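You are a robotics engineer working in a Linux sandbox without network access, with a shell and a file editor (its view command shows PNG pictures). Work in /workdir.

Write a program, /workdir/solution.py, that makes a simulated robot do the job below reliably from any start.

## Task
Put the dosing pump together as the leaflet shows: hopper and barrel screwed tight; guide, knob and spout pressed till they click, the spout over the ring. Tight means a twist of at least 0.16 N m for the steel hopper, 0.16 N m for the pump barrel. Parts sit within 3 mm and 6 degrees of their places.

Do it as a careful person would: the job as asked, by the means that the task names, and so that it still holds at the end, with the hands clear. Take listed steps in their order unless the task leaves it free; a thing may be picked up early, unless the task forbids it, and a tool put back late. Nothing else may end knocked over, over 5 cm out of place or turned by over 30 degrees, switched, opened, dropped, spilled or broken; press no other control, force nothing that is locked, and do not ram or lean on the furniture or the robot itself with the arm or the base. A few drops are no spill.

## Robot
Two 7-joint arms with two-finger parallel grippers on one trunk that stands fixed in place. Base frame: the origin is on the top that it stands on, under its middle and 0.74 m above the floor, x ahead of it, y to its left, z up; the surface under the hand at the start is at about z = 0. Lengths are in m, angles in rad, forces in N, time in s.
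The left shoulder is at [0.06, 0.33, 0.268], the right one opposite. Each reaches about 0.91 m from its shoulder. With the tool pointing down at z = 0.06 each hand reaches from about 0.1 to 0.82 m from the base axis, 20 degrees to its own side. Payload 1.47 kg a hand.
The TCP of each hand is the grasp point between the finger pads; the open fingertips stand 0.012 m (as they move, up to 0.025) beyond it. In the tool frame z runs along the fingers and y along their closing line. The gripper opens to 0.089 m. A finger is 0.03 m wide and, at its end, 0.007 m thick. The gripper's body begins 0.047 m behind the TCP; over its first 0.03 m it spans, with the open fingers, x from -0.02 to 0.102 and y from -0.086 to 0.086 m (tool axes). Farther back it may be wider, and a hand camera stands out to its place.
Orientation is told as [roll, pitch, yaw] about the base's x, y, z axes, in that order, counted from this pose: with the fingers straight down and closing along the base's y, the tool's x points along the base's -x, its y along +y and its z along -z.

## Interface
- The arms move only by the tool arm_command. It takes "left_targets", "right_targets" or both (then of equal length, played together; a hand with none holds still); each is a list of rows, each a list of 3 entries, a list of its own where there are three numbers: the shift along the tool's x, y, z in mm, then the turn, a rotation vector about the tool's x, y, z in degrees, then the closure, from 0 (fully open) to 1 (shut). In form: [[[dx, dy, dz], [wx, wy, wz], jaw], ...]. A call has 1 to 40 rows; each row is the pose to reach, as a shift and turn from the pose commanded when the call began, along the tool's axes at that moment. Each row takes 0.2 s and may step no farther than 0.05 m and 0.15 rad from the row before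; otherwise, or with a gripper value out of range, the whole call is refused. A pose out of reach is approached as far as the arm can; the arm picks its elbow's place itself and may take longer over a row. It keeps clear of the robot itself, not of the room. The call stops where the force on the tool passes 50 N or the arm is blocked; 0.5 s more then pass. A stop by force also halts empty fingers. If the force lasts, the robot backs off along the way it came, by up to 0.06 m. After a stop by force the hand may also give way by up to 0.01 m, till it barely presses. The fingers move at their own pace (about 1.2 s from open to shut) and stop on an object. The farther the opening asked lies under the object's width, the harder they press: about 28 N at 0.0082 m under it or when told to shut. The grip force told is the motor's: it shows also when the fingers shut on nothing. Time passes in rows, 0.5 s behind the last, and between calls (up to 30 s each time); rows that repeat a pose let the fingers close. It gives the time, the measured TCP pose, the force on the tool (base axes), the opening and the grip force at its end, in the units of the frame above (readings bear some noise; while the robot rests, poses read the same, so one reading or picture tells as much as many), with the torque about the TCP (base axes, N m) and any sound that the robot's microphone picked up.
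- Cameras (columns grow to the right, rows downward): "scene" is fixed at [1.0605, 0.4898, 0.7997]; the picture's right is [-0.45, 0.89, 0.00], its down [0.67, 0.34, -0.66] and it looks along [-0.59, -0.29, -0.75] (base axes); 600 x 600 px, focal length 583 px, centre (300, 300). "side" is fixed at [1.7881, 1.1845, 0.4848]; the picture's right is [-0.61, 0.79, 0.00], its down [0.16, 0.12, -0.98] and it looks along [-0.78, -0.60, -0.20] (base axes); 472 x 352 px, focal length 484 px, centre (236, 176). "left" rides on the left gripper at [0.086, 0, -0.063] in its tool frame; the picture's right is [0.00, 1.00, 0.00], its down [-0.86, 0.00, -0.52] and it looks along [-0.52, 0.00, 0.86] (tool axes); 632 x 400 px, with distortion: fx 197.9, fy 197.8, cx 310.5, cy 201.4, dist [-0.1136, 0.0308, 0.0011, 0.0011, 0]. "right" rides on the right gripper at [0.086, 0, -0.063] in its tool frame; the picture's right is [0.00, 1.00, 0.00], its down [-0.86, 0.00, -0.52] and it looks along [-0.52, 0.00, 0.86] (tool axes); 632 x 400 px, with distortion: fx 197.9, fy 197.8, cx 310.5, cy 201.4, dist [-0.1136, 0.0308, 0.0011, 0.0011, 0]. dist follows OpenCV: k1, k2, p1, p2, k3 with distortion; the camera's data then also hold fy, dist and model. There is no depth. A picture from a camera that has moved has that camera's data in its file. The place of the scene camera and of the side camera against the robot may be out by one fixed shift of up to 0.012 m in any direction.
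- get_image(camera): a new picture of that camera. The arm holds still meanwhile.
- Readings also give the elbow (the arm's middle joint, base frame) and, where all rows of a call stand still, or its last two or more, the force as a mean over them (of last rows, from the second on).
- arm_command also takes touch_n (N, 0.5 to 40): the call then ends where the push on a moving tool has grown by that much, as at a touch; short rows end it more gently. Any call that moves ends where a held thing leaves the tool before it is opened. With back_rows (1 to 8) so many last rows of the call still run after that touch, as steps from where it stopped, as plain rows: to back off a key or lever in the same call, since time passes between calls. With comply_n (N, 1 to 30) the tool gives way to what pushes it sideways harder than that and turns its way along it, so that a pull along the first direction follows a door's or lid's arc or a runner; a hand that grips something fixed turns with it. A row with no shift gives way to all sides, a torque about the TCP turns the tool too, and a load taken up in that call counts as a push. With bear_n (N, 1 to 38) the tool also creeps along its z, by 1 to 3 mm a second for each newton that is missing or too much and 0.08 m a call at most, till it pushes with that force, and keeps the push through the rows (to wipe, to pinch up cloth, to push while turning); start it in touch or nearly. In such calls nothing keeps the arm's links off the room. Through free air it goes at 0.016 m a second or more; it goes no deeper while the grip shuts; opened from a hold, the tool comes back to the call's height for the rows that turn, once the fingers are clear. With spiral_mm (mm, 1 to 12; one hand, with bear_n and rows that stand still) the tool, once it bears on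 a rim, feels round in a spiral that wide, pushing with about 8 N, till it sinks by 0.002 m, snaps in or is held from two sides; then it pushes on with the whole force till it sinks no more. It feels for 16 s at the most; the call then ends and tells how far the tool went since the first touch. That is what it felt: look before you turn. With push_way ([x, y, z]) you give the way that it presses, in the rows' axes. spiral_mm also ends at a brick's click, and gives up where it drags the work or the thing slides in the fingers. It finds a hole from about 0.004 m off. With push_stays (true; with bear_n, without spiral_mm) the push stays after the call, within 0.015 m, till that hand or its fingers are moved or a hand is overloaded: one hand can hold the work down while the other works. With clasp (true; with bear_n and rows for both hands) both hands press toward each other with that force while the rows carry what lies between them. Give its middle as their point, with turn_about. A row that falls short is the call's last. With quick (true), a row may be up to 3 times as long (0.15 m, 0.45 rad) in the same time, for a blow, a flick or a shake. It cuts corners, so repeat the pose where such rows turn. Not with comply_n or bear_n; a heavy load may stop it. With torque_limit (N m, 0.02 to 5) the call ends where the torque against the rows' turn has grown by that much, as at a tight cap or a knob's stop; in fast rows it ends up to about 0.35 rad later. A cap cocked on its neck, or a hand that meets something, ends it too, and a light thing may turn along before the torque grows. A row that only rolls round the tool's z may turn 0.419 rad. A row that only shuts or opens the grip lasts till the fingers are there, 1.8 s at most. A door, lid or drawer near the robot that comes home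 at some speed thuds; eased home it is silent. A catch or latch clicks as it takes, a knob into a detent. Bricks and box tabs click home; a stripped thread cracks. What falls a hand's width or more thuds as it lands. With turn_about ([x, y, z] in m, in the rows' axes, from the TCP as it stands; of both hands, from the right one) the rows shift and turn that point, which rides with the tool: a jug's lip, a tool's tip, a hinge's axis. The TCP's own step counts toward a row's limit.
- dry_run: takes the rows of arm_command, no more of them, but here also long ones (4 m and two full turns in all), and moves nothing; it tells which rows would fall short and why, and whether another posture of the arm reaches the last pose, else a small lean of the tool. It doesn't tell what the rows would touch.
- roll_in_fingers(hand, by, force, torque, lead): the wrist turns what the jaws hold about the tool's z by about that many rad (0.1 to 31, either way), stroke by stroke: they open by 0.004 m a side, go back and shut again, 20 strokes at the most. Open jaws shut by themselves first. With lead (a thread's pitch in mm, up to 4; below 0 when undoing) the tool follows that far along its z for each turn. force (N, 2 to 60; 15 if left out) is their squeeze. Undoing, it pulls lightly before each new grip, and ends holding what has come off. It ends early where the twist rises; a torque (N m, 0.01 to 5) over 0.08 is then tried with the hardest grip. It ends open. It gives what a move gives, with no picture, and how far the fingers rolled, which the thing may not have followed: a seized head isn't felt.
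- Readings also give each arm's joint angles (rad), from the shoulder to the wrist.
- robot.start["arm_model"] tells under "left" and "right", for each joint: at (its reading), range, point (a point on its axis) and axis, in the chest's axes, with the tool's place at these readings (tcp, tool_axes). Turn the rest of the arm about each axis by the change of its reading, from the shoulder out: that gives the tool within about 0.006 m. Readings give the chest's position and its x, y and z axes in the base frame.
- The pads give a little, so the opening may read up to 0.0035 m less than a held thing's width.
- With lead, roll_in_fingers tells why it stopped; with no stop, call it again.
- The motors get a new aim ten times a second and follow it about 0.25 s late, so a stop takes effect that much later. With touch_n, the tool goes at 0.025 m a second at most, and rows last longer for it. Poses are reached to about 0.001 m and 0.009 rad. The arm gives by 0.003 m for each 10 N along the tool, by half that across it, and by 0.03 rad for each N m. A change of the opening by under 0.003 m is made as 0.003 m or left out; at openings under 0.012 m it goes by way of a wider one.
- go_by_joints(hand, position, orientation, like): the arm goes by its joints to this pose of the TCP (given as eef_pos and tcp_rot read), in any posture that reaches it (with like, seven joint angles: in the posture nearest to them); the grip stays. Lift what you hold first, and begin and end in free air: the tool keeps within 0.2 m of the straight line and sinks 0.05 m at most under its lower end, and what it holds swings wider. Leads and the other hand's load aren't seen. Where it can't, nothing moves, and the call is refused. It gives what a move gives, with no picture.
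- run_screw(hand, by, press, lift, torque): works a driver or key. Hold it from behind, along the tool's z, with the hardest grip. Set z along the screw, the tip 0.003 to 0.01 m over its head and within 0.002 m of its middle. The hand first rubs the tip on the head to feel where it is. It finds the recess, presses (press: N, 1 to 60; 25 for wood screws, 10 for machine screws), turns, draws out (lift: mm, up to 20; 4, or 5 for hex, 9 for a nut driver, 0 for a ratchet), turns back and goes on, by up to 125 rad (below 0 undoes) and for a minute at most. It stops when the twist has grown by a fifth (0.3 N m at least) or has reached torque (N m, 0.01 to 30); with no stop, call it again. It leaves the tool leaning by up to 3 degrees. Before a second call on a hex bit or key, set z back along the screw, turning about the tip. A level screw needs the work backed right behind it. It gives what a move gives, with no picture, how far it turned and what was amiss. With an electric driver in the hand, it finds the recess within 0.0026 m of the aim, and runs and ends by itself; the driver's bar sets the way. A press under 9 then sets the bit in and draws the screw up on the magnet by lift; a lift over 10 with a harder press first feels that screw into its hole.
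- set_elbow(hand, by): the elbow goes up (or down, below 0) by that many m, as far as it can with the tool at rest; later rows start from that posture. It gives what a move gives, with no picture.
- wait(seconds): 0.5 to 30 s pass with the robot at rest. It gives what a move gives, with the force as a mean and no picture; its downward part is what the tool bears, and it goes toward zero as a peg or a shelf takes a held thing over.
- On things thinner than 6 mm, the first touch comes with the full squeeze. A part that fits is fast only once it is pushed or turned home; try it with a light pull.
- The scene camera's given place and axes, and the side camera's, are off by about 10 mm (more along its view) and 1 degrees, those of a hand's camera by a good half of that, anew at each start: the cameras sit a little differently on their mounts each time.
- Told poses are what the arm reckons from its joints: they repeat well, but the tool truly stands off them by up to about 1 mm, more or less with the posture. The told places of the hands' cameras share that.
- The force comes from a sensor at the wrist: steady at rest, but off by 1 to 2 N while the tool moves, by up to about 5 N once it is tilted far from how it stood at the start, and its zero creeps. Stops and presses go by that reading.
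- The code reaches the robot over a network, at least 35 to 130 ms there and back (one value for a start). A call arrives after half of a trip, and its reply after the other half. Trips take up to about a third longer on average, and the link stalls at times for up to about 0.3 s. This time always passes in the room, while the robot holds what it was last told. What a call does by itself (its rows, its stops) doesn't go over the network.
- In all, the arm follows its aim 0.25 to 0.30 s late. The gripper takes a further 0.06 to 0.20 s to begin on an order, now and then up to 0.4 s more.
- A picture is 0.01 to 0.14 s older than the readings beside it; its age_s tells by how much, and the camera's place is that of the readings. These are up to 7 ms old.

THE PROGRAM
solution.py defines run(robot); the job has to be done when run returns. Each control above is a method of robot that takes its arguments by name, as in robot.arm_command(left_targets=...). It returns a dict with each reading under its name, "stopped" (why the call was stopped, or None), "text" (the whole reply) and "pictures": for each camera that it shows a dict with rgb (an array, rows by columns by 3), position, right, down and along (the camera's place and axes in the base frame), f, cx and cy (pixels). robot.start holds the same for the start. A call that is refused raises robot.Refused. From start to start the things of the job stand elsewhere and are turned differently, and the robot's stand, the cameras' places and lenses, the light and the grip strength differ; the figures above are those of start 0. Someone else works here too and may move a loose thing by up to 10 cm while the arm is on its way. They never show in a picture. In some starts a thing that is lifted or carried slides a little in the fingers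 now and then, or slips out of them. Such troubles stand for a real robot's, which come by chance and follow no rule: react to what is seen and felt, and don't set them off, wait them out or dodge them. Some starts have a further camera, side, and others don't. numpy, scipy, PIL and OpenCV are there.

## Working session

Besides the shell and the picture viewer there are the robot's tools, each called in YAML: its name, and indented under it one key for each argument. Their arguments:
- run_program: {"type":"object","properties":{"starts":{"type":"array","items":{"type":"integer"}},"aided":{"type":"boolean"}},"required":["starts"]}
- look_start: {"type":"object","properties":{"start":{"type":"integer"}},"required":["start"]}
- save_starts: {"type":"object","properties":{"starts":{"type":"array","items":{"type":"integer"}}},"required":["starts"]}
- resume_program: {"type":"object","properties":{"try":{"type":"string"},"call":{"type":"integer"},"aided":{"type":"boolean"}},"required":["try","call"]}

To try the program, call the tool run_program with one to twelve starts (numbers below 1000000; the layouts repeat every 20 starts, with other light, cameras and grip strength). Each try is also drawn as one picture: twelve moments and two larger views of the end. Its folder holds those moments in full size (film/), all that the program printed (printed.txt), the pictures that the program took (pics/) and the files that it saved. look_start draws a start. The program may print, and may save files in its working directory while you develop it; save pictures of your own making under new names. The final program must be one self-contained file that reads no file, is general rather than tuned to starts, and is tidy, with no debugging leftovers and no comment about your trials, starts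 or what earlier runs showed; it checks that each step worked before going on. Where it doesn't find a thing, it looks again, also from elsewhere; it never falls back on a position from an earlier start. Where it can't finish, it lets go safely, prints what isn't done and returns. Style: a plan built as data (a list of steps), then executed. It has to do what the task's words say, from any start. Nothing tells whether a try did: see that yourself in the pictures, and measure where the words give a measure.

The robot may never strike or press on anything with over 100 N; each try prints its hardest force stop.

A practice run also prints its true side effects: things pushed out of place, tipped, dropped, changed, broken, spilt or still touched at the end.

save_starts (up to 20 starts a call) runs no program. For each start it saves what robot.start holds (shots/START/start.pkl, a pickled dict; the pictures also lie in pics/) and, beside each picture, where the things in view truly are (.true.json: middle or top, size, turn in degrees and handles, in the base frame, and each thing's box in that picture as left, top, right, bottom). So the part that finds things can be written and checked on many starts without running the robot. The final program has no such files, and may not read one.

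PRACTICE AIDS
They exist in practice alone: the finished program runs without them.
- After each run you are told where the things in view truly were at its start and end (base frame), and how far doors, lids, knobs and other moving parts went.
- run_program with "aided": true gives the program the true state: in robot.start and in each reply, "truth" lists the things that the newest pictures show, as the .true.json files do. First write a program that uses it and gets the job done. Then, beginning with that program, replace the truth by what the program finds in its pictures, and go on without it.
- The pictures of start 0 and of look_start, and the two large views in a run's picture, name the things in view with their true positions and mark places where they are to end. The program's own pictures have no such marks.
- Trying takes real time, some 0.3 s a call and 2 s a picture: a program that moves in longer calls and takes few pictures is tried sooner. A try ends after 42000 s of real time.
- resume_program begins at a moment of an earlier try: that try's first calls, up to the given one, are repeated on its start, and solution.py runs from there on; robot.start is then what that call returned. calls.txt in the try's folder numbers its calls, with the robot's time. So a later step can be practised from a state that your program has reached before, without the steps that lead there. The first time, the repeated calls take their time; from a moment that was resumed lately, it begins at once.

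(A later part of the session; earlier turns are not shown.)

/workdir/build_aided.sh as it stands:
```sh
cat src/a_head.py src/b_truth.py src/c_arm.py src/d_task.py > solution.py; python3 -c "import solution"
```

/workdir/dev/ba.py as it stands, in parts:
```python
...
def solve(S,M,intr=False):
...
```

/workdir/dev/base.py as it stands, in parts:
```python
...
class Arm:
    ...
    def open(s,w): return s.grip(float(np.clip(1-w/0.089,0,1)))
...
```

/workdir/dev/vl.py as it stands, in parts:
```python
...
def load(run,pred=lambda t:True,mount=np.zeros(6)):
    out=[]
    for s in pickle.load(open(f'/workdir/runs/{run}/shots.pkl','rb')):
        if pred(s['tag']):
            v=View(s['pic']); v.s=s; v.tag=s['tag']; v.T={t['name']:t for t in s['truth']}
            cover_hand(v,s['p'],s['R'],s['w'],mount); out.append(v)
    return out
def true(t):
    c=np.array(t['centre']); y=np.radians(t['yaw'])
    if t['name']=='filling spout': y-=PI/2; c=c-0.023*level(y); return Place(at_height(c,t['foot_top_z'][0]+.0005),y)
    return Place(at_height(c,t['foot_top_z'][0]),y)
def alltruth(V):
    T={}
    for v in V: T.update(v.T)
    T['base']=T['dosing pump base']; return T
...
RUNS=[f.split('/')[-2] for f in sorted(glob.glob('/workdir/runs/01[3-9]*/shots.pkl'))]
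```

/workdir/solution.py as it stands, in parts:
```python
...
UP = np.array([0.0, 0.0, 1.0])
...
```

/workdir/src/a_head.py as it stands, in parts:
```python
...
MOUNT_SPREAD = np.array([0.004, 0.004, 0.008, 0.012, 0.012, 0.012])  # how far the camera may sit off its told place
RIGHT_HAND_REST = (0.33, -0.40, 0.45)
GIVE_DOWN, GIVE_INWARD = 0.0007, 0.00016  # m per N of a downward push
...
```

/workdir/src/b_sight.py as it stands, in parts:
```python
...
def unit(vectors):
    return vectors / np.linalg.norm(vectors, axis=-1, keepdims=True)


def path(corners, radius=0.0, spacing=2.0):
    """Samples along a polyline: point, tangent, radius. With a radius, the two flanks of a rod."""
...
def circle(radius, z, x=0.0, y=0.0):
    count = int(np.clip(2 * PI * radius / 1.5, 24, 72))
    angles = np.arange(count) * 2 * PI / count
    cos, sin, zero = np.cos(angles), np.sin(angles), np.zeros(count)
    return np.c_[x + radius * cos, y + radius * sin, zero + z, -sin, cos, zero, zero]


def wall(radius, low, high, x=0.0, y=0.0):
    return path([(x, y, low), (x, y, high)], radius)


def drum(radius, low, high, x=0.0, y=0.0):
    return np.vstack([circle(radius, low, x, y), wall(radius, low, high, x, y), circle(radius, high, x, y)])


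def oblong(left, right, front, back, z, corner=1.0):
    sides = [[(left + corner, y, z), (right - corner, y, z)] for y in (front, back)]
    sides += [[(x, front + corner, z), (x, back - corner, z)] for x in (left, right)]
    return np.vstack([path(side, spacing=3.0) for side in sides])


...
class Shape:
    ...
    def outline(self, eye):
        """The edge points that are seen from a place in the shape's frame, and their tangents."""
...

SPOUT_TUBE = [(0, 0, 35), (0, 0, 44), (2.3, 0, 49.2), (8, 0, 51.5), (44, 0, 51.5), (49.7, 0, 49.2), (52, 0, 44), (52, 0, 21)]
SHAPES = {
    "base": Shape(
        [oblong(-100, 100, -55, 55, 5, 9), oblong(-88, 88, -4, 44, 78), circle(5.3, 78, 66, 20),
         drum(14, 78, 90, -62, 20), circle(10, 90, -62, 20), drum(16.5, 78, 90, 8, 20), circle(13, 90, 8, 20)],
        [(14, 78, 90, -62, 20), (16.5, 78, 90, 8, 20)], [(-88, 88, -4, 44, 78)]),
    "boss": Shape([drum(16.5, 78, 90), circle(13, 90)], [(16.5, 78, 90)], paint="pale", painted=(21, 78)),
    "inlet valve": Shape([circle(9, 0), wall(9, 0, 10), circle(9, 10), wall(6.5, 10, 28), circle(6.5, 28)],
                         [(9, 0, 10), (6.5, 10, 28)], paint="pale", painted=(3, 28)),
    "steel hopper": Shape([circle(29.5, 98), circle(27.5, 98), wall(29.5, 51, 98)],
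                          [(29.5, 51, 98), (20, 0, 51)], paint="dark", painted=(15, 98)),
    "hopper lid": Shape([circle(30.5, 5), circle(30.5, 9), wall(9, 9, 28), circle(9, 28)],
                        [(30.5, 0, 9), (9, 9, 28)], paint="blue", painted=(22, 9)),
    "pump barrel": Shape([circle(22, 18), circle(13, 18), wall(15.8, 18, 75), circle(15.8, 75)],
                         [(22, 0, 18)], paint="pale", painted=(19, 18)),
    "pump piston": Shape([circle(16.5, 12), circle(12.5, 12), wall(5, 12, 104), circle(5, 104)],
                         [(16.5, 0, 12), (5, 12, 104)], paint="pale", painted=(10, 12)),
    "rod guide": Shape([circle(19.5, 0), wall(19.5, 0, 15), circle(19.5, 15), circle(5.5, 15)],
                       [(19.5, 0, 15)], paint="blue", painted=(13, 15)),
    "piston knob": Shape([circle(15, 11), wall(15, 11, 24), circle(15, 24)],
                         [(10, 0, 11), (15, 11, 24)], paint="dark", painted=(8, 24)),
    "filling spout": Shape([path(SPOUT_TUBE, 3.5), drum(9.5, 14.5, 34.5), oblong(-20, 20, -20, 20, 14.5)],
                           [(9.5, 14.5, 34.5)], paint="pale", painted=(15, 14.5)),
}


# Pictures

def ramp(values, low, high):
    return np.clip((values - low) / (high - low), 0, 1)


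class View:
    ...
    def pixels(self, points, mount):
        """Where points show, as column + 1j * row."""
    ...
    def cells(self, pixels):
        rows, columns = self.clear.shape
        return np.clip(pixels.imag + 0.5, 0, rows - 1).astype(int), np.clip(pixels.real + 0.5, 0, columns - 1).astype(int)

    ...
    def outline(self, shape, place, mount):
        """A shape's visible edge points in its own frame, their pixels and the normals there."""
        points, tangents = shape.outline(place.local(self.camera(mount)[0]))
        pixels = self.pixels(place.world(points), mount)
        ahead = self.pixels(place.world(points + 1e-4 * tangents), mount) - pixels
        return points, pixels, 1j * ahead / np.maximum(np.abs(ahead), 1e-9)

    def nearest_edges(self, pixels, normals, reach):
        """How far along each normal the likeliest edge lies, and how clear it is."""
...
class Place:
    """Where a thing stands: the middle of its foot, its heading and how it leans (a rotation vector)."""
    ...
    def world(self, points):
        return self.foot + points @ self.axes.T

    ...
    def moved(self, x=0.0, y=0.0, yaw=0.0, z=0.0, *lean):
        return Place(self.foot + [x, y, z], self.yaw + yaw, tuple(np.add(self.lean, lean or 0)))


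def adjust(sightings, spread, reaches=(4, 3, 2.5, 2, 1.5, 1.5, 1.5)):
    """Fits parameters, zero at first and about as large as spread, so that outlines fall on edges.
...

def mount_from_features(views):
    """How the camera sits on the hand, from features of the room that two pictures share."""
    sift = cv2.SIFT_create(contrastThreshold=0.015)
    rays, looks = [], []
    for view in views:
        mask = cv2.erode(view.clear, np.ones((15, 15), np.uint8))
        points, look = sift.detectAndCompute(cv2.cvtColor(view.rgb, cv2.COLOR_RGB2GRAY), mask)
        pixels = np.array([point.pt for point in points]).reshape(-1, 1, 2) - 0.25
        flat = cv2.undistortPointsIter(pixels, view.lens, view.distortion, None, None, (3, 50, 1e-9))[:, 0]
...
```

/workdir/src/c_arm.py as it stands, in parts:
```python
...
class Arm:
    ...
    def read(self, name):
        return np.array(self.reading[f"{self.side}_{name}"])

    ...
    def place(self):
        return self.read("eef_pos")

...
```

View /workdir/view/c.png

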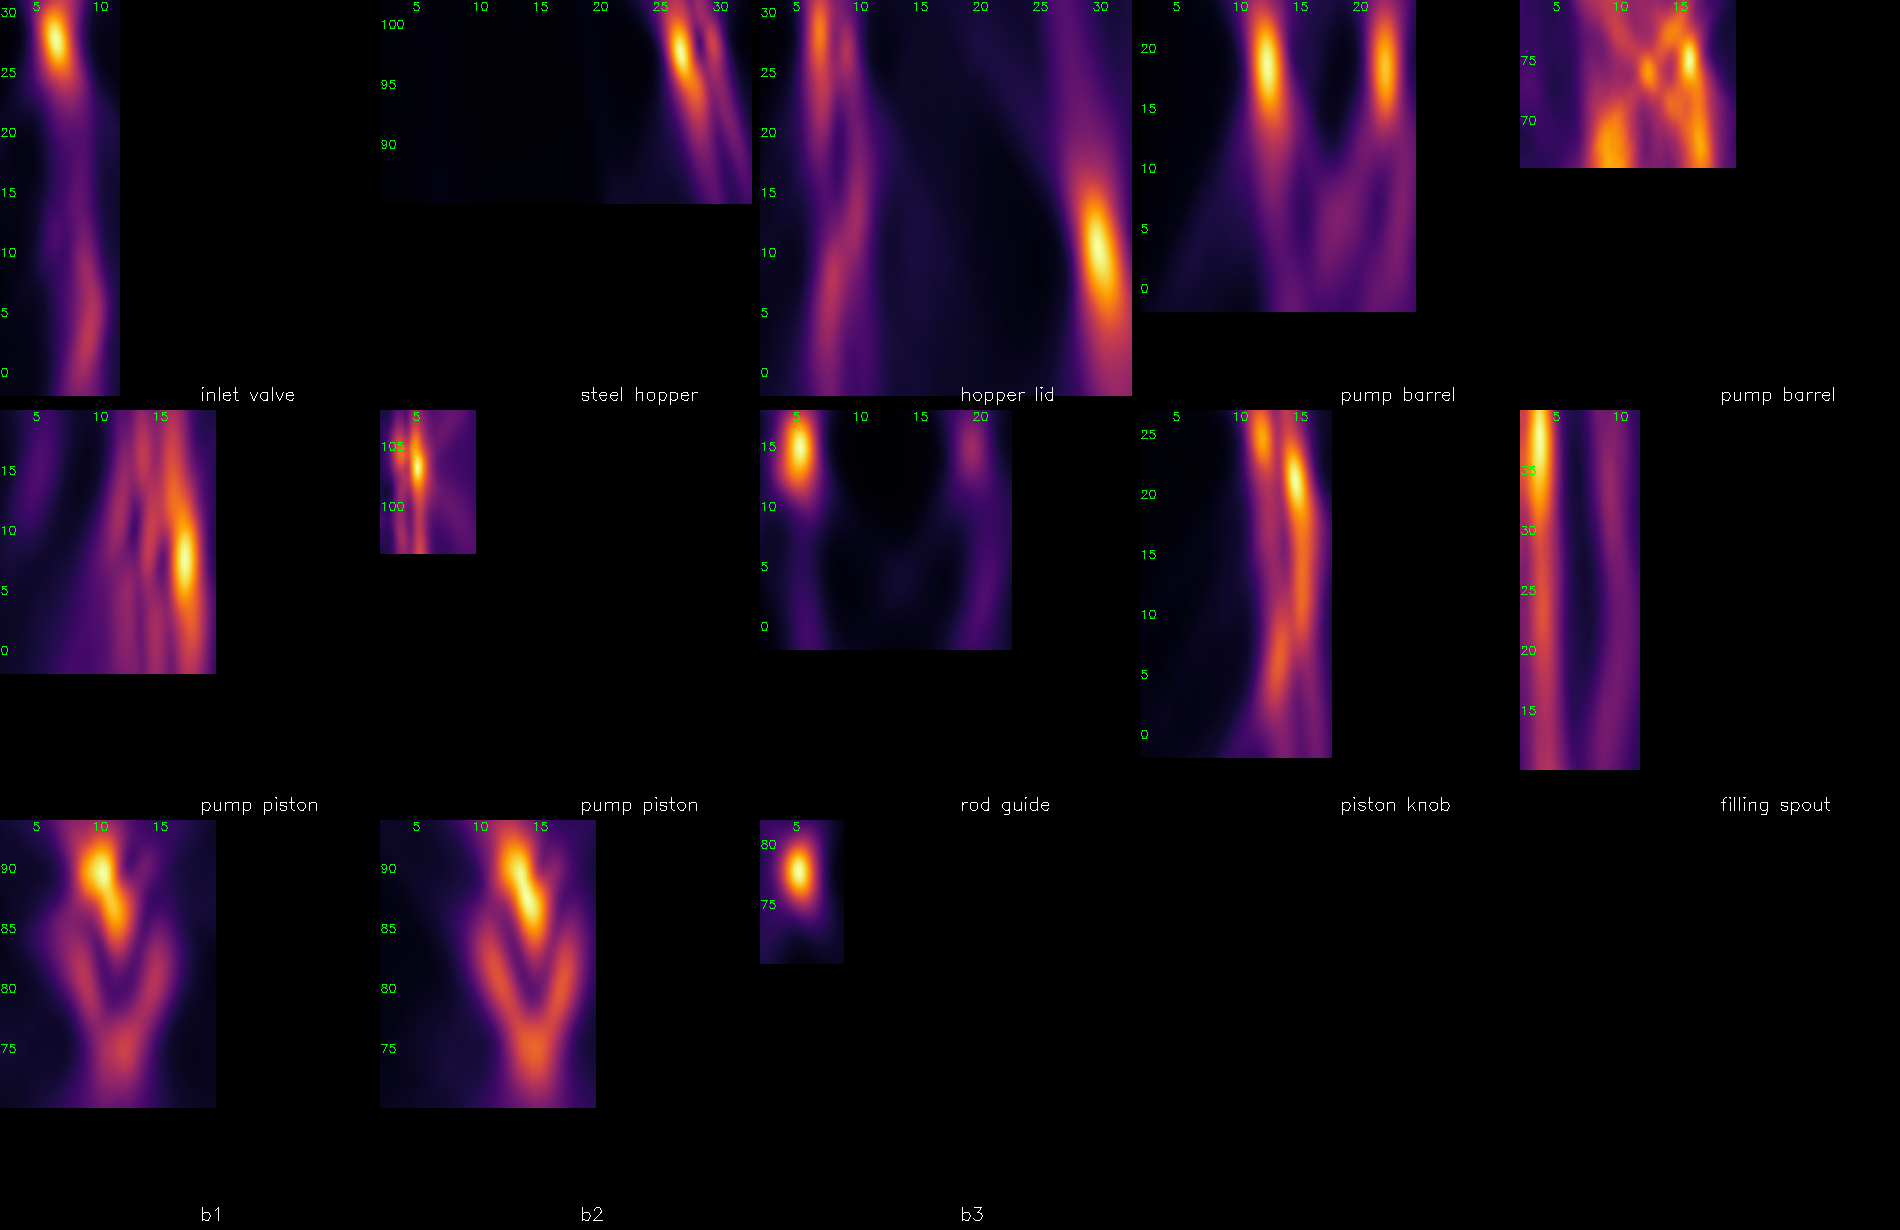

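```bash
cd /workdir; python3 - <<'E'
p='src/b_sight.py'; s=open(p).read()
a=s.index('SPOUT_TUBE ='); b=s.index('# Pictures')
s=s[:a]+'''SPOUT_TUBE = [(0, 0, 35), (0, 0, 44), (2.3, 0, 49.2), (8, 0, 51.5), (44, 0, 51.5), (49.7, 0, 49.2), (52, 0, 44), (52, 0, 21)]
SHAPES = {
    "base": Shape(
        [*oblong(-100, 100, -55, 55, 5, 9), *oblong(-88, 88, -4, 44, 78), circle(5, 78, 66, 20),
         *drum(14, 78, 90, -62, 20), circle(10.3, 90, -62, 20), *drum(16.5, 78, 90, 8, 20), circle(13.4, 90, 8, 20)],
        [(14, 78, 90, -62, 20), (16.5, 78, 90, 8, 20)], [(-88, 88, -4, 44, 78)]),
    "boss": Shape([*drum(16.5, 78, 90), circle(13.4, 90)], [(16.5, 78, 90)], paint="pale", painted=(21, 78)),
    "inlet valve": Shape([*drum(9, 0, 6), wall(6.5, 12, 28), circle(6.5, 28)],
                         [(9, 0, 6), (6.5, 6, 28)], paint="pale", painted=(3, 28)),
    "steel hopper": Shape([circle(29.5, 98), circle(27, 98), wall(29.5, 51, 98)],
                          [(29.5, 51, 98), (20, 0, 51)], paint="dark", painted=(15, 98)),
    "hopper lid": Shape([circle(30.5, 7), circle(30.2, 10), wall(9, 12, 26), circle(7, 28), circle(9, 26.5)],
                        [(30, 0, 10), (9, 10, 26.5)], paint="blue", painted=(22, 10)),
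    "pump barrel": Shape([circle(22.2, 18.5), circle(12.5, 18.5), wall(15.8, 18, 75), circle(16, 75), circle(12.5, 75)],
                         [(22, 0, 18)], paint="pale", painted=(19, 18)),
    "pump piston": Shape([circle(17.2, 8), circle(12.2, 12), wall(5, 12, 103), circle(5, 103.3)],
                         [(17, 0, 8), (12, 0, 12), (5, 12, 103)], paint="pale", painted=(10, 12)),
    "rod guide": Shape([*drum(19.5, 0, 15), circle(5.3, 15)], [(19.5, 0, 15)], paint="blue", painted=(13, 15)),
    "piston knob": Shape([*drum(15, 13, 21), circle(12, 24.3), circle(10, 0)],
                         [(10, 0, 13), (15, 13, 21), (12, 21, 24)], paint="dark", painted=(8, 24)),
    "filling spout": Shape([path(SPOUT_TUBE[3:5], 3.5), path(SPOUT_TUBE[-2:], 3.5), path(SPOUT_TUBE[:2], 3.5), *drum(9.5, 14.5, 34.5), *oblong(-18, 18, -21, 21, 14.5)],
                           [(9.5, 14.5, 34.5)], paint="pale", painted=(15, 14.5)),
}


'''+s[b:]
s=s.replace("return np.vstack([circle(radius, low, x, y), wall(radius, low, high, x, y), circle(radius, high, x, y)])","return [circle(radius, low, x, y), wall(radius, low, high, x, y), circle(radius, high, x, y)]")
s=s.replace("return np.vstack([path(side, spacing=3.0) for side in sides])","return [path(side, spacing=3.0) for side in sides]")
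open(p,'w').write(s)
E
cat > dev/v5.py <<'E'
exec(open('/workdir/dev/vl.py').read())
import collections
M=pickle.load(open('dev/mounts.pkl','rb')); D=collections.defaultdict(list); E=collections.defaultdict(list)
for run in RUNS[::int(sys.argv[1]) if len(sys.argv)>1 else 1]:
    m=M[run]; V=load(run,lambda t:t=='survey' or t.endswith(('above','near')),m); T=alltruth(V[:9])
    names=[n for n in SHAPES if n in T]; P=[true(T[n]) for n in names]
    W=[[v for v in V if (v.tag=='survey' or v.tag.startswith(n)) and np.linalg.norm(v.place-p.foot)<.4 and (n=='base' or n in v.T and np.linalg.norm(true(v.T[n]).foot-p.foot)<.002)] for n,p in zip(names,P)]
    def sight(x): return [(v,SHAPES[n],p.moved(*x[6+3*i:9+3*i]),m+x[:6]) for i,(n,p) in enumerate(zip(names,P)) for v in W[i]]
    x,sh,C=adjust(sight,list(MOUNT_SPREAD)+[.003,.003,.03]*len(names)); M[run]=m+x[:6]
    e=x[6:].reshape(-1,3)[:,:2]*1000
    for n,d in zip(names,e-e[2:].mean(0)): E[n].append(d)
    print(run[4:],x[:6]*1000,'%.2f'%sh,e[2:].mean(0))
    for v,S,p,mm in sight(x):
        pts,px,nn=v.outline(S,p,mm); idx=np.flatnonzero(S.seen); ok=v.clear[v.cells(px)]>0
        if ok.sum()<6: continue
        off,cl=v.nearest_edges(px,nn,1.5); line=np.concatenate([[i]*len(l) for i,l in enumerate(S.lines)])[idx]
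        t=S.tangents[idx]; rod=S.radii[idx,0]!=0
        out=np.cross(t,UP); out[rod]=unit(pts[rod]-S.points[idx][rod])
        J=[((v.pixels(p.world(pts+1e-3*d),mm)-px)*nn.conj()).real for d in (out,UP)]
        n=[k for k in SHAPES if SHAPES[k] is S][0]
        for i in set(line): s=(line==i)&ok; D[n,i].append(np.c_[J[0][s],J[1][s],off[s],cl[s]])
pickle.dump(M,open('dev/mounts.pkl','wb'))
for n in E: print(n,np.mean(E[n],0),np.std(E[n],0))
for (n,i),d in sorted(D.items()):
    d=np.vstack(d); x=np.zeros(2)
    for _ in range(20):
        w=d[:,3]/(1+((d[:,2]-d[:,:2]@x)/.4)**2); x=np.linalg.solve(d[:,:2].T@(d[:,:2]*w[:,None])+np.eye(2),d[:,:2].T@(w*d[:,2]))
    l=SHAPES[n].lines[i][0]; print(n[-6:],i,l[[0,1,2,6]].round(1),l[3:6].round().astype(int),len(d),'d_out,dz',x,'clear %.2f w %.2f'%(d[:,3].mean(),w.mean()))
E
python3 dev/v5.py
```

```text
start0 [-0.24  0.15  0.3   0.72  1.08 -0.07] 0.65 [-0.02  0.44]
start1 [-0.08 -0.31  0.28 -1.3   0.19  1.54] 0.58 [-0.38 -0.1 ]
start8 [-0.03 -0.27  0.13 -0.87 -0.14  0.94] 0.63 [0.11 0.51]
start5 [ 0.08 -0.06 -0.12 -0.3  -0.24  1.17] 0.56 [-0.15 -0.79]
start2 [-0.18 -0.05  0.15 -0.4   0.85  0.23] 0.60 [0.07 0.11]
start3 [ 0.32  0.42  0.08  1.85 -1.1   2.59] 0.57 [-1.33 -0.94]
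start6 [0.   0.27 0.25 0.81 0.04 0.48] 0.63 [ 0.1  -0.43]
start7 [ 0.92  0.18  0.17  0.72 -3.34  0.12] 0.59 [-1.77 -0.48]
start1 [-0.12 -0.46  0.31 -1.94  0.5   1.25] 0.58 [-0.5  -0.14]
start10 [-0.28 -0.37  0.33 -1.29  1.28  0.59] 0.60 [-0.15 -0.18]
start11 [-0.08 -0.03  0.03 -0.08  0.2   1.5 ] 0.60 [ 0.36 -0.32]
start12 [-0.22 -0.14  0.32 -0.49  1.01  0.36] 0.63 [ 0.04 -0.37]
start13 [-0.18  0.4  -0.06  1.48  0.47  0.97] 0.61 [ 0.02 -0.28]
start14 [-0.46 -0.25  0.07 -1.17  1.51  1.62] 0.60 [ 0.84 -0.24]
start15 [-0.22  0.04  0.21  0.16  0.97  0.17] 0.63 [0.29 0.56]
start16 [-0.42 -0.16  0.24 -0.32  1.54  1.19] 0.64 [-0.15  1.07]
start17 [-0.27 -0.31  0.18 -1.61  1.23  0.14] 0.56 [0.   0.03]
start18 [-0.36 -0.45  0.02 -1.48  0.95  2.26] 0.54 [ 0.26 -0.22]
start19 [ 0.05 -0.01  0.15  0.12 -0.1   0.47] 0.65 [-0.14  0.04]
start6 [ 0.14  0.34  0.27  1.19 -0.34  0.67] 0.63 [ 0.13 -0.43]
base [-0.01  0.  ] [0.35 0.25]
inlet valve [-0.25 -0.04] [0.35 0.52]
steel hopper [-0.19  0.24] [0.25 0.34]
hopper lid [-0.15  0.11] [0.3  0.42]
pump barrel [-0.12 -0.12] [0.26 0.29]
pump piston [-0.1 -0. ] [0.31 0.15]
rod guide [-0.04  0.01] [0.19 0.19]
piston knob [ 0.29 -0.2 ] [0.21 0.14]
filling spout [ 0.31 -0.05] [0.42 0.26]
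base 0 [-89.5 -55.    5.   -0. ] [1 0 0] 8805 d_out,dz [-0.81  1.89] clear 0.88 w 0.55
base 1 [-89.5  55.    5.   -0. ] [1 0 0] 4862 d_out,dz [0.9  1.11] clear 0.89 w 0.49
base 2 [-100.   -44.5    5.    -0. ] [0 1 0] 2784 d_out,dz [0.91 2.34] clear 0.84 w 0.48
base 3 [100.  -44.5   5.   -0. ] [0 1 0] 2851 d_out,dz [-0.75  2.41] clear 0.89 w 0.57
base 4 [-85.5  -4.   78.   -0. ] [1 0 0] 7892 d_out,dz [ 0.06 -0.42] clear 0.72 w 0.48
base 5 [-85.5  44.   78.   -0. ] [1 0 0] 7789 d_out,dz [-0.08 -0.29] clear 0.82 w 0.57
base 6 [-88.   -1.6  78.   -0. ] [0 1 0] 2136 d_out,dz [-0.06  0.02] clear 0.83 w 0.55
base 7 [88.  -1.6 78.  -0. ] [0 1 0] 2082 d_out,dz [0.07 0.12] clear 0.83 w 0.58
base 8 [71. 20. 78.  0.] [0 1 0] 3118 d_out,dz [ 0.05 -0.24] clear 0.90 w 0.59
base 9 [-48.  20.  78.   0.] [0 1 0] 4048 d_out,dz [0.02 0.88] clear 0.80 w 0.53
base 10 [-62.  20.  79. -14.] [0 0 1] 1615 d_out,dz [0.53 0.  ] clear 0.50 w 0.28
base 11 [-48.  20.  90.   0.] [0 1 0] 7701 d_out,dz [0.11 0.1 ] clear 0.46 w 0.27
base 12 [-51.7  20.   90.    0. ] [0 1 0] 5689 d_out,dz [-0.11 -0.37] clear 0.82 w 0.39
base 13 [24.5 20.  78.   0. ] [0 1 0] 4681 d_out,dz [0.08 0.99] clear 0.75 w 0.50
base 14 [  8.   20.   79.  -16.5] [0 0 1] 1605 d_out,dz [ 0.5 -0. ] clear 0.43 w 0.24
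base 15 [24.5 20.  90.   0. ] [0 1 0] 9355 d_out,dz [0.16 0.09] clear 0.40 w 0.24
base 16 [21.4 20.  90.   0. ] [0 1 0] 7601 d_out,dz [-0.05 -0.34] clear 0.76 w 0.38
 spout 0 [ 9.   0.  51.5  3.5] [1 0 0] 3952 d_out,dz [-0.45 -0.89] clear 0.73 w 0.37
 spout 1 [52.   0.  43.   3.5] [ 0  0 -1] 2641 d_out,dz [-0.51 -0.01] clear 0.68 w 0.26
 spout 2 [ 0.   0.  35.9  3.5] [0 0 1] 1124 d_out,dz [-0.57  0.  ] clear 0.73 w 0.35
 spout 3 [ 9.5  0.  14.5  0. ] [0 1 0] 2209 d_out,dz [-0.42  0.93] clear 0.88 w 0.63
 spout 4 [ 0.   0.  15.5  9.5] [0 0 1] 2190 d_out,dz [-0.21  0.  ] clear 0.78 w 0.51
 spout 5 [ 9.5  0.  34.5  0. ] [0 1 0] 4400 d_out,dz [-0.25 -0.33] clear 0.62 w 0.30
 spout 6 [-15.6 -21.   14.5  -0. ] [1 0 0] 1351 d_out,dz [ 1.06 -0.34] clear 0.93 w 0.64
 spout 7 [-15.6  21.   14.5  -0. ] [1 0 0] 977 d_out,dz [-1.03  0.44] clear 0.84 w 0.50
 spout 8 [-18.  -18.6  14.5  -0. ] [0 1 0] 1630 d_out,dz [-0.46 -0.14] clear 0.95 w 0.66
 spout 9 [ 18.  -18.6  14.5  -0. ] [0 1 0] 1547 d_out,dz [0.31 0.05] clear 0.87 w 0.60
er lid 0 [30.5  0.   7.   0. ] [0 1 0] 4750 d_out,dz [-0.38  2.48] clear 0.82 w 0.52
er lid 1 [30.2  0.  10.   0. ] [0 1 0] 6322 d_out,dz [-0.06 -0.04] clear 0.87 w 0.59
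er lid 2 [ 0.  0. 13.  9.] [0 0 1] 1160 d_out,dz [0.17 0.  ] clear 0.53 w 0.27
er lid 3 [ 7.  0. 28.  0.] [0 1 0] 2452 d_out,dz [-0.16  0.11] clear 0.70 w 0.44
er lid 4 [ 9.   0.  26.5  0. ] [0 1 0] 3135 d_out,dz [0.16 0.06] clear 0.65 w 0.34
 valve 0 [9. 0. 0. 0.] [0 1 0] 3062 d_out,dz [-0.14  2.08] clear 0.76 w 0.46
 valve 1 [0. 0. 1. 9.] [0 0 1] 934 d_out,dz [-0.08 -0.  ] clear 0.71 w 0.44
 valve 2 [9. 0. 6. 0.] [0 1 0] 4517 d_out,dz [ 0.15 -1.35] clear 0.73 w 0.38
 valve 3 [ 0.   0.  13.  -6.5] [0 0 1] 2339 d_out,dz [-0.02 -0.  ] clear 0.72 w 0.39
 valve 4 [ 6.5  0.  28.   0. ] [0 1 0] 3919 d_out,dz [ 0.18 -0.66] clear 0.91 w 0.58
n knob 0 [15.  0. 13.  0.] [0 1 0] 3794 d_out,dz [-0.59 -1.94] clear 0.84 w 0.56
n knob 1 [  0.   0.  14. -15.] [0 0 1] 1022 d_out,dz [-0.38 -0.  ] clear 0.90 w 0.65
n knob 2 [15.  0. 21.  0.] [0 1 0] 8124 d_out,dz [-0.16 -0.24] clear 0.91 w 0.59
n knob 3 [12.   0.  24.3  0. ] [0 1 0] 6519 d_out,dz [ 0.01 -0.04] clear 0.85 w 0.47
n knob 4 [10.  0.  0.  0.] [0 1 0] 1520 d_out,dz [0.58 0.46] clear 0.97 w 0.73
barrel 0 [22.2  0.  18.5  0. ] [0 1 0] 6634 d_out,dz [0.17 0.22] clear 0.89 w 0.65
barrel 1 [12.5  0.  18.5  0. ] [0 1 0] 4849 d_out,dz [-0.06  0.31] clear 0.95 w 0.72
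barrel 2 [  0.    0.   19.  -15.8] [0 0 1] 5256 d_out,dz [0.11 0.01] clear 0.48 w 0.25
barrel 3 [16.  0. 75.  0.] [0 1 0] 5699 d_out,dz [0.03 0.17] clear 0.48 w 0.26
barrel 4 [12.5  0.  75.   0. ] [0 1 0] 4504 d_out,dz [-0.02 -0.47] clear 0.52 w 0.24
piston 0 [17.2  0.   8.   0. ] [0 1 0] 7658 d_out,dz [ 0.17 -0.43] clear 0.94 w 0.70
piston 1 [12.2  0.  12.   0. ] [0 1 0] 5201 d_out,dz [-0.21  0.77] clear 0.76 w 0.44
piston 2 [ 0.  0. 13. -5.] [0 0 1] 8744 d_out,dz [-0.24 -0.01] clear 0.81 w 0.47
piston 3 [  5.    0.  103.3   0. ] [0 1 0] 2154 d_out,dz [0.01 0.01] clear 0.70 w 0.35
 guide 0 [19.5  0.   0.   0. ] [0 1 0] 4240 d_out,dz [-0.08  0.23] clear 0.92 w 0.67
 guide 1 [ 0.   0.   0.9 19.5] [0 0 1] 1982 d_out,dz [ 0.02 -0.  ] clear 0.82 w 0.55
 guide 2 [19.5  0.  15.   0. ] [0 1 0] 9864 d_out,dz [ 0.04 -0.17] clear 0.89 w 0.68
 guide 3 [ 5.3  0.  15.   0. ] [0 1 0] 3288 d_out,dz [-0.29 -0.14] clear 0.98 w 0.68
hopper 0 [29.5  0.  98.   0. ] [0 1 0] 6988 d_out,dz [0.14 0.12] clear 0.88 w 0.56
hopper 1 [27.  0. 98.  0.] [0 1 0] 7001 d_out,dz [-0.13 -0.31] clear 0.98 w 0.53
hopper 2 [  0.    0.   52.  -29.5] [0 0 1] 3943 d_out,dz [-0.19  0.01] clear 0.75 w 0.43
```

```bash
cd /workdir; python3 - <<'E'
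p='src/b_sight.py'; s=open(p).read()
a=s.index('SPOUT_TUBE ='); b=s.index('# Pictures')
s=s[:a]+'''SHAPES = {
    "base": Shape(
        [*oblong(-99.2, 99.2, -54.2, 54.2, 7, 9), *oblong(-88, 88, -4, 44, 77.8), circle(5, 77.8, 66, 20),
         circle(14, 78.8, -62, 20), circle(14.1, 90, -62, 20), circle(10.2, 89.6, -62, 20),
         circle(16.6, 78.8, 8, 20), circle(16.6, 90, 8, 20), circle(13.3, 89.6, 8, 20)],
        [(14, 78, 89.6, -62, 20), (16.5, 78, 89.6, 8, 20)], [(-88, 88, -4, 44, 77.8)]),
    "boss": Shape([circle(16.6, 78.8), circle(16.6, 90), circle(13.3, 89.6)], [(16.5, 78, 89.6)],
                  paint="pale", painted=(21, 78)),
    "inlet valve": Shape([*drum(9, 1.5, 4.7), wall(6.5, 10, 27), circle(6.7, 27.4)],
                         [(9, 0, 4.7), (6.5, 4.7, 27.4)], paint="pale", painted=(3, 28)),
    "steel hopper": Shape([circle(29.6, 98), circle(26.9, 97.8), wall(29.3, 51, 98)],
                          [(29.3, 51, 97.8), (20, 0, 51)], paint="dark", painted=(15, 98)),
    "hopper lid": Shape([circle(30.2, 9.8), wall(9.1, 12, 26), circle(6.9, 28), circle(9.1, 26.5)],
                        [(30, 0, 9.8), (9, 9.8, 26.5)], paint="blue", painted=(22, 10)),
    "pump barrel": Shape([circle(22.3, 18.5), circle(12.5, 18.5), wall(15.9, 20, 75), circle(16, 75), circle(12.5, 75)],
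                         [(22, 0, 18.5), (12, 72, 73)], paint="pale", painted=(19, 18)),
    "pump piston": Shape([circle(17.3, 7.7), circle(12, 12.6), wall(4.8, 13, 103), circle(5, 103.3)],
                         [(12, 0, 12.6), (4.8, 12.6, 103.3)], paint="pale", painted=(10, 12)),
    "rod guide": Shape([*drum(19.5, 0.2, 14.9), circle(5.1, 14.9)], [(19.5, 0, 14.9)], paint="blue", painted=(13, 15)),
    "piston knob": Shape([*drum(14.7, 11, 20.8), circle(12, 24.2), circle(10.5, 0.4)],
                         [(10, 0, 11), (14.7, 11, 20.8), (12, 20.8, 24.2)], paint="dark", painted=(8, 24)),
    "filling spout": Shape([path([(8, 0, 50.7), (44, 0, 50.7), (49.7, 0, 48.5), (52, 0, 43), (52, 0, 21)], 3.1),
                            *drum(9.2, 15.2, 34.3), *oblong(-18.4, 18.4, -22, 22, 14.5)],
                           [(9.2, 15.2, 34.3)], paint="pale", painted=(15, 14.5)),
}
SHAPES["collar"] = Shape([*drum(9.2, 15.2, 34.3), *oblong(-18.4, 18.4, -22, 22, 14.5)],[(9.2, 15.2, 34.3)], paint="pale", painted=(15, 14.5))


'''+s[b:]
s=s.replace('(22, 0, 18.5), (12, 72, 73)]','(22, 0, 18.5)]')
s=s.replace('''def mount_from_features''','''def likeness(shape, place, shifts, views, mount):
    """For each shift of a place: how much the pictures look like the shape standing there, from 0 to 1."""
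    edges, colours, counts = np.zeros((3, len(shifts)))
    for view in views:
        if np.linalg.norm(view.place - place.foot) > SIGHT:
            continue
        points, _, normals = view.outline(shape, place, mount)
        sparse = slice(None, None, max(1, len(points) // 60))
        cells = view.cells(view.pixels(place.world(points[sparse]) + shifts[:, None], mount))
        seen = view.clear[cells].mean(axis=1)
        weight = ramp(seen, 0.4, 0.8) / np.linalg.norm(view.place - place.foot)
        along = np.maximum((view.rough[cells] * normals[sparse].conj() ** 2).real, 0)
        edges += weight * (along * view.clear[cells]).mean(axis=1) / np.maximum(seen, 0.01)
        cells = view.cells(view.pixels(place.world(shape.spots) + shifts[:, None], mount))
        colours += weight * (view.paints[shape.paint][cells].mean(axis=1) if shape.paint else 1)
        counts += weight
    return edges * colours / (counts + 0.5) ** 2


def search(shape, area, z, views, mount, yaws=(0.0,), count=4):
    """The likeliest places of a shape within an area (least x, y, greatest x, y), the best one first."""
    tile = np.stack(np.meshgrid(*[np.arange(-0.0225, 0.023, 0.003)] * 2, [0.0]), axis=-1).reshape(-1, 3)
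    places = [Place(np.array([x, y, z]), yaw) for yaw in yaws
              for x in np.arange(area[0], area[2], 0.048) + 0.024 for y in np.arange(area[1], area[3], 0.048) + 0.024]
    scores = np.array([likeness(shape, place, tile, views, mount) for place in places])
    feet = np.array([place.foot + tile for place in places])
    found = []
    for _ in range(count):
        best = np.unravel_index(scores.argmax(), scores.shape)
        found.append((Place(feet[best], places[best[0]].yaw), scores[best]))
        scores[np.linalg.norm(feet - feet[best], axis=2) < 0.012] = 0
    return found


def mount_from_features''')
open(p,'w').write(s)
p='src/a_head.py'; s=open(p).read()
s=s.replace("RIGHT_HAND_REST =","SIGHT = 0.42  # the distance up to which the camera shows a part well\nRIGHT_HAND_REST =",1)
open(p,'w').write(s)
E
python3 dev/v5.py 2 | tail -n +11 | head -9
cat > dev/v6.py <<'E'
exec(open('/workdir/dev/vl.py').read())
M=pickle.load(open('dev/mounts.pkl','rb'))
for run in sys.argv[1:] or RUNS[::2]:
    V=load(run,lambda t:t=='survey'); m=mount_from_features(V); T=alltruth(V); out=[]; t0=time.time()
    for n in SHAPES:
        if n in('base','collar'): continue
        p=true(T[n]) if n!='boss' else Place(true(T['base']).world(np.array([.008,.02,0])))
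        F=search(SHAPES[n],(.14,.06,.9,.44),p.foot[2],V,m,yaws=(p.yaw,))
        d=[np.linalg.norm(f.foot-p.foot)*1000 for f,s in F]; k=int(np.argmin(d))
        out.append('%s %s%.2f/%.2f'%(n[-6:],'' if k==0 and d[0]<8 else '!!%d(%.0f) '%(k,d[k]),F[k][1],F[1 if k==0 else 0][1]))
    print(run[4:],' | '.join(out),'%.0fs'%(time.time()-t0))
E
python3 dev/v6.py
```

```text
base [-0.05  0.06] [0.26 0.22]
inlet valve [-0.2   0.03] [0.33 0.46]
steel hopper [-0.2   0.21] [0.17 0.31]
hopper lid [-0.16  0.05] [0.28 0.26]
pump barrel [-0.03 -0.05] [0.18 0.18]
pump piston [-0.14  0.01] [0.28 0.14]
rod guide [ 0.02 -0.01] [0.14 0.14]
piston knob [ 0.18 -0.13] [0.19 0.11]
filling spout [ 0.33 -0.08] [0.11 0.19]
start0 boss 0.38/0.25 |  valve 0.43/0.27 | hopper 0.56/0.15 | er lid 0.44/0.11 | barrel 0.43/0.16 | piston 0.43/0.22 |  guide 0.70/0.27 | n knob 0.54/0.44 |  spout 0.49/0.20 14s
start8 boss 0.32/0.28 |  valve 0.48/0.25 | hopper 0.55/0.16 | er lid 0.52/0.08 | barrel 0.39/0.17 | piston 0.41/0.21 |  guide 0.71/0.27 | n knob 0.64/0.37 |  spout 0.49/0.22 14s
start2 boss 0.36/0.23 |  valve 0.53/0.25 | hopper 0.60/0.16 | er lid 0.48/0.10 | barrel 0.44/0.17 | piston 0.44/0.24 |  guide 0.68/0.26 | n knob 0.58/0.43 |  spout 0.53/0.21 14s
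start6 boss 0.40/0.31 |  valve 0.42/0.23 | hopper 0.27/0.10 | er lid 0.44/0.10 | barrel 0.36/0.21 | piston 0.35/0.16 |  guide 0.68/0.26 | n knob 0.60/0.29 |  spout 0.42/0.21 14s
start1 boss 0.42/0.24 |  valve 0.53/0.25 | hopper 0.55/0.14 | er lid 0.43/0.13 | barrel 0.47/0.15 | piston 0.45/0.19 |  guide 0.65/0.27 | n knob 0.65/0.44 |  spout 0.54/0.20 13s
start11 boss 0.34/0.23 |  valve 0.47/0.27 | hopper 0.54/0.16 | er lid 0.45/0.11 | barrel 0.42/0.15 | piston 0.43/0.24 |  guide 0.62/0.28 | n knob 0.59/0.49 |  spout 0.46/0.22 13s
start13 boss 0.40/0.25 |  valve 0.52/0.29 | hopper 0.49/0.12 | er lid 0.45/0.09 | barrel 0.40/0.19 | piston 0.41/0.23 |  guide 0.59/0.25 | n knob 0.61/0.48 |  spout 0.47/0.21 13s
start15 boss 0.34/0.28 |  valve 0.43/0.25 | hopper 0.53/0.15 | er lid 0.41/0.11 | barrel 0.44/0.17 | piston 0.43/0.22 |  guide 0.69/0.24 | n knob 0.58/0.47 |  spout 0.50/0.20 13s
start17 boss 0.32/0.22 |  valve 0.46/0.28 | hopper 0.54/0.22 | er lid 0.34/0.11 | barrel 0.40/0.16 | piston 0.38/0.23 |  guide 0.62/0.22 | n knob 0.56/0.47 |  spout 0.45/0.20 14s
start19 boss 0.35/0.28 |  valve 0.49/0.24 | hopper 0.60/0.14 | er lid 0.49/0.09 | barrel 0.44/0.16 | piston 0.45/0.19 |  guide 0.66/0.28 | n knob 0.56/0.41 |  spout 0.52/0.19 13s
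```

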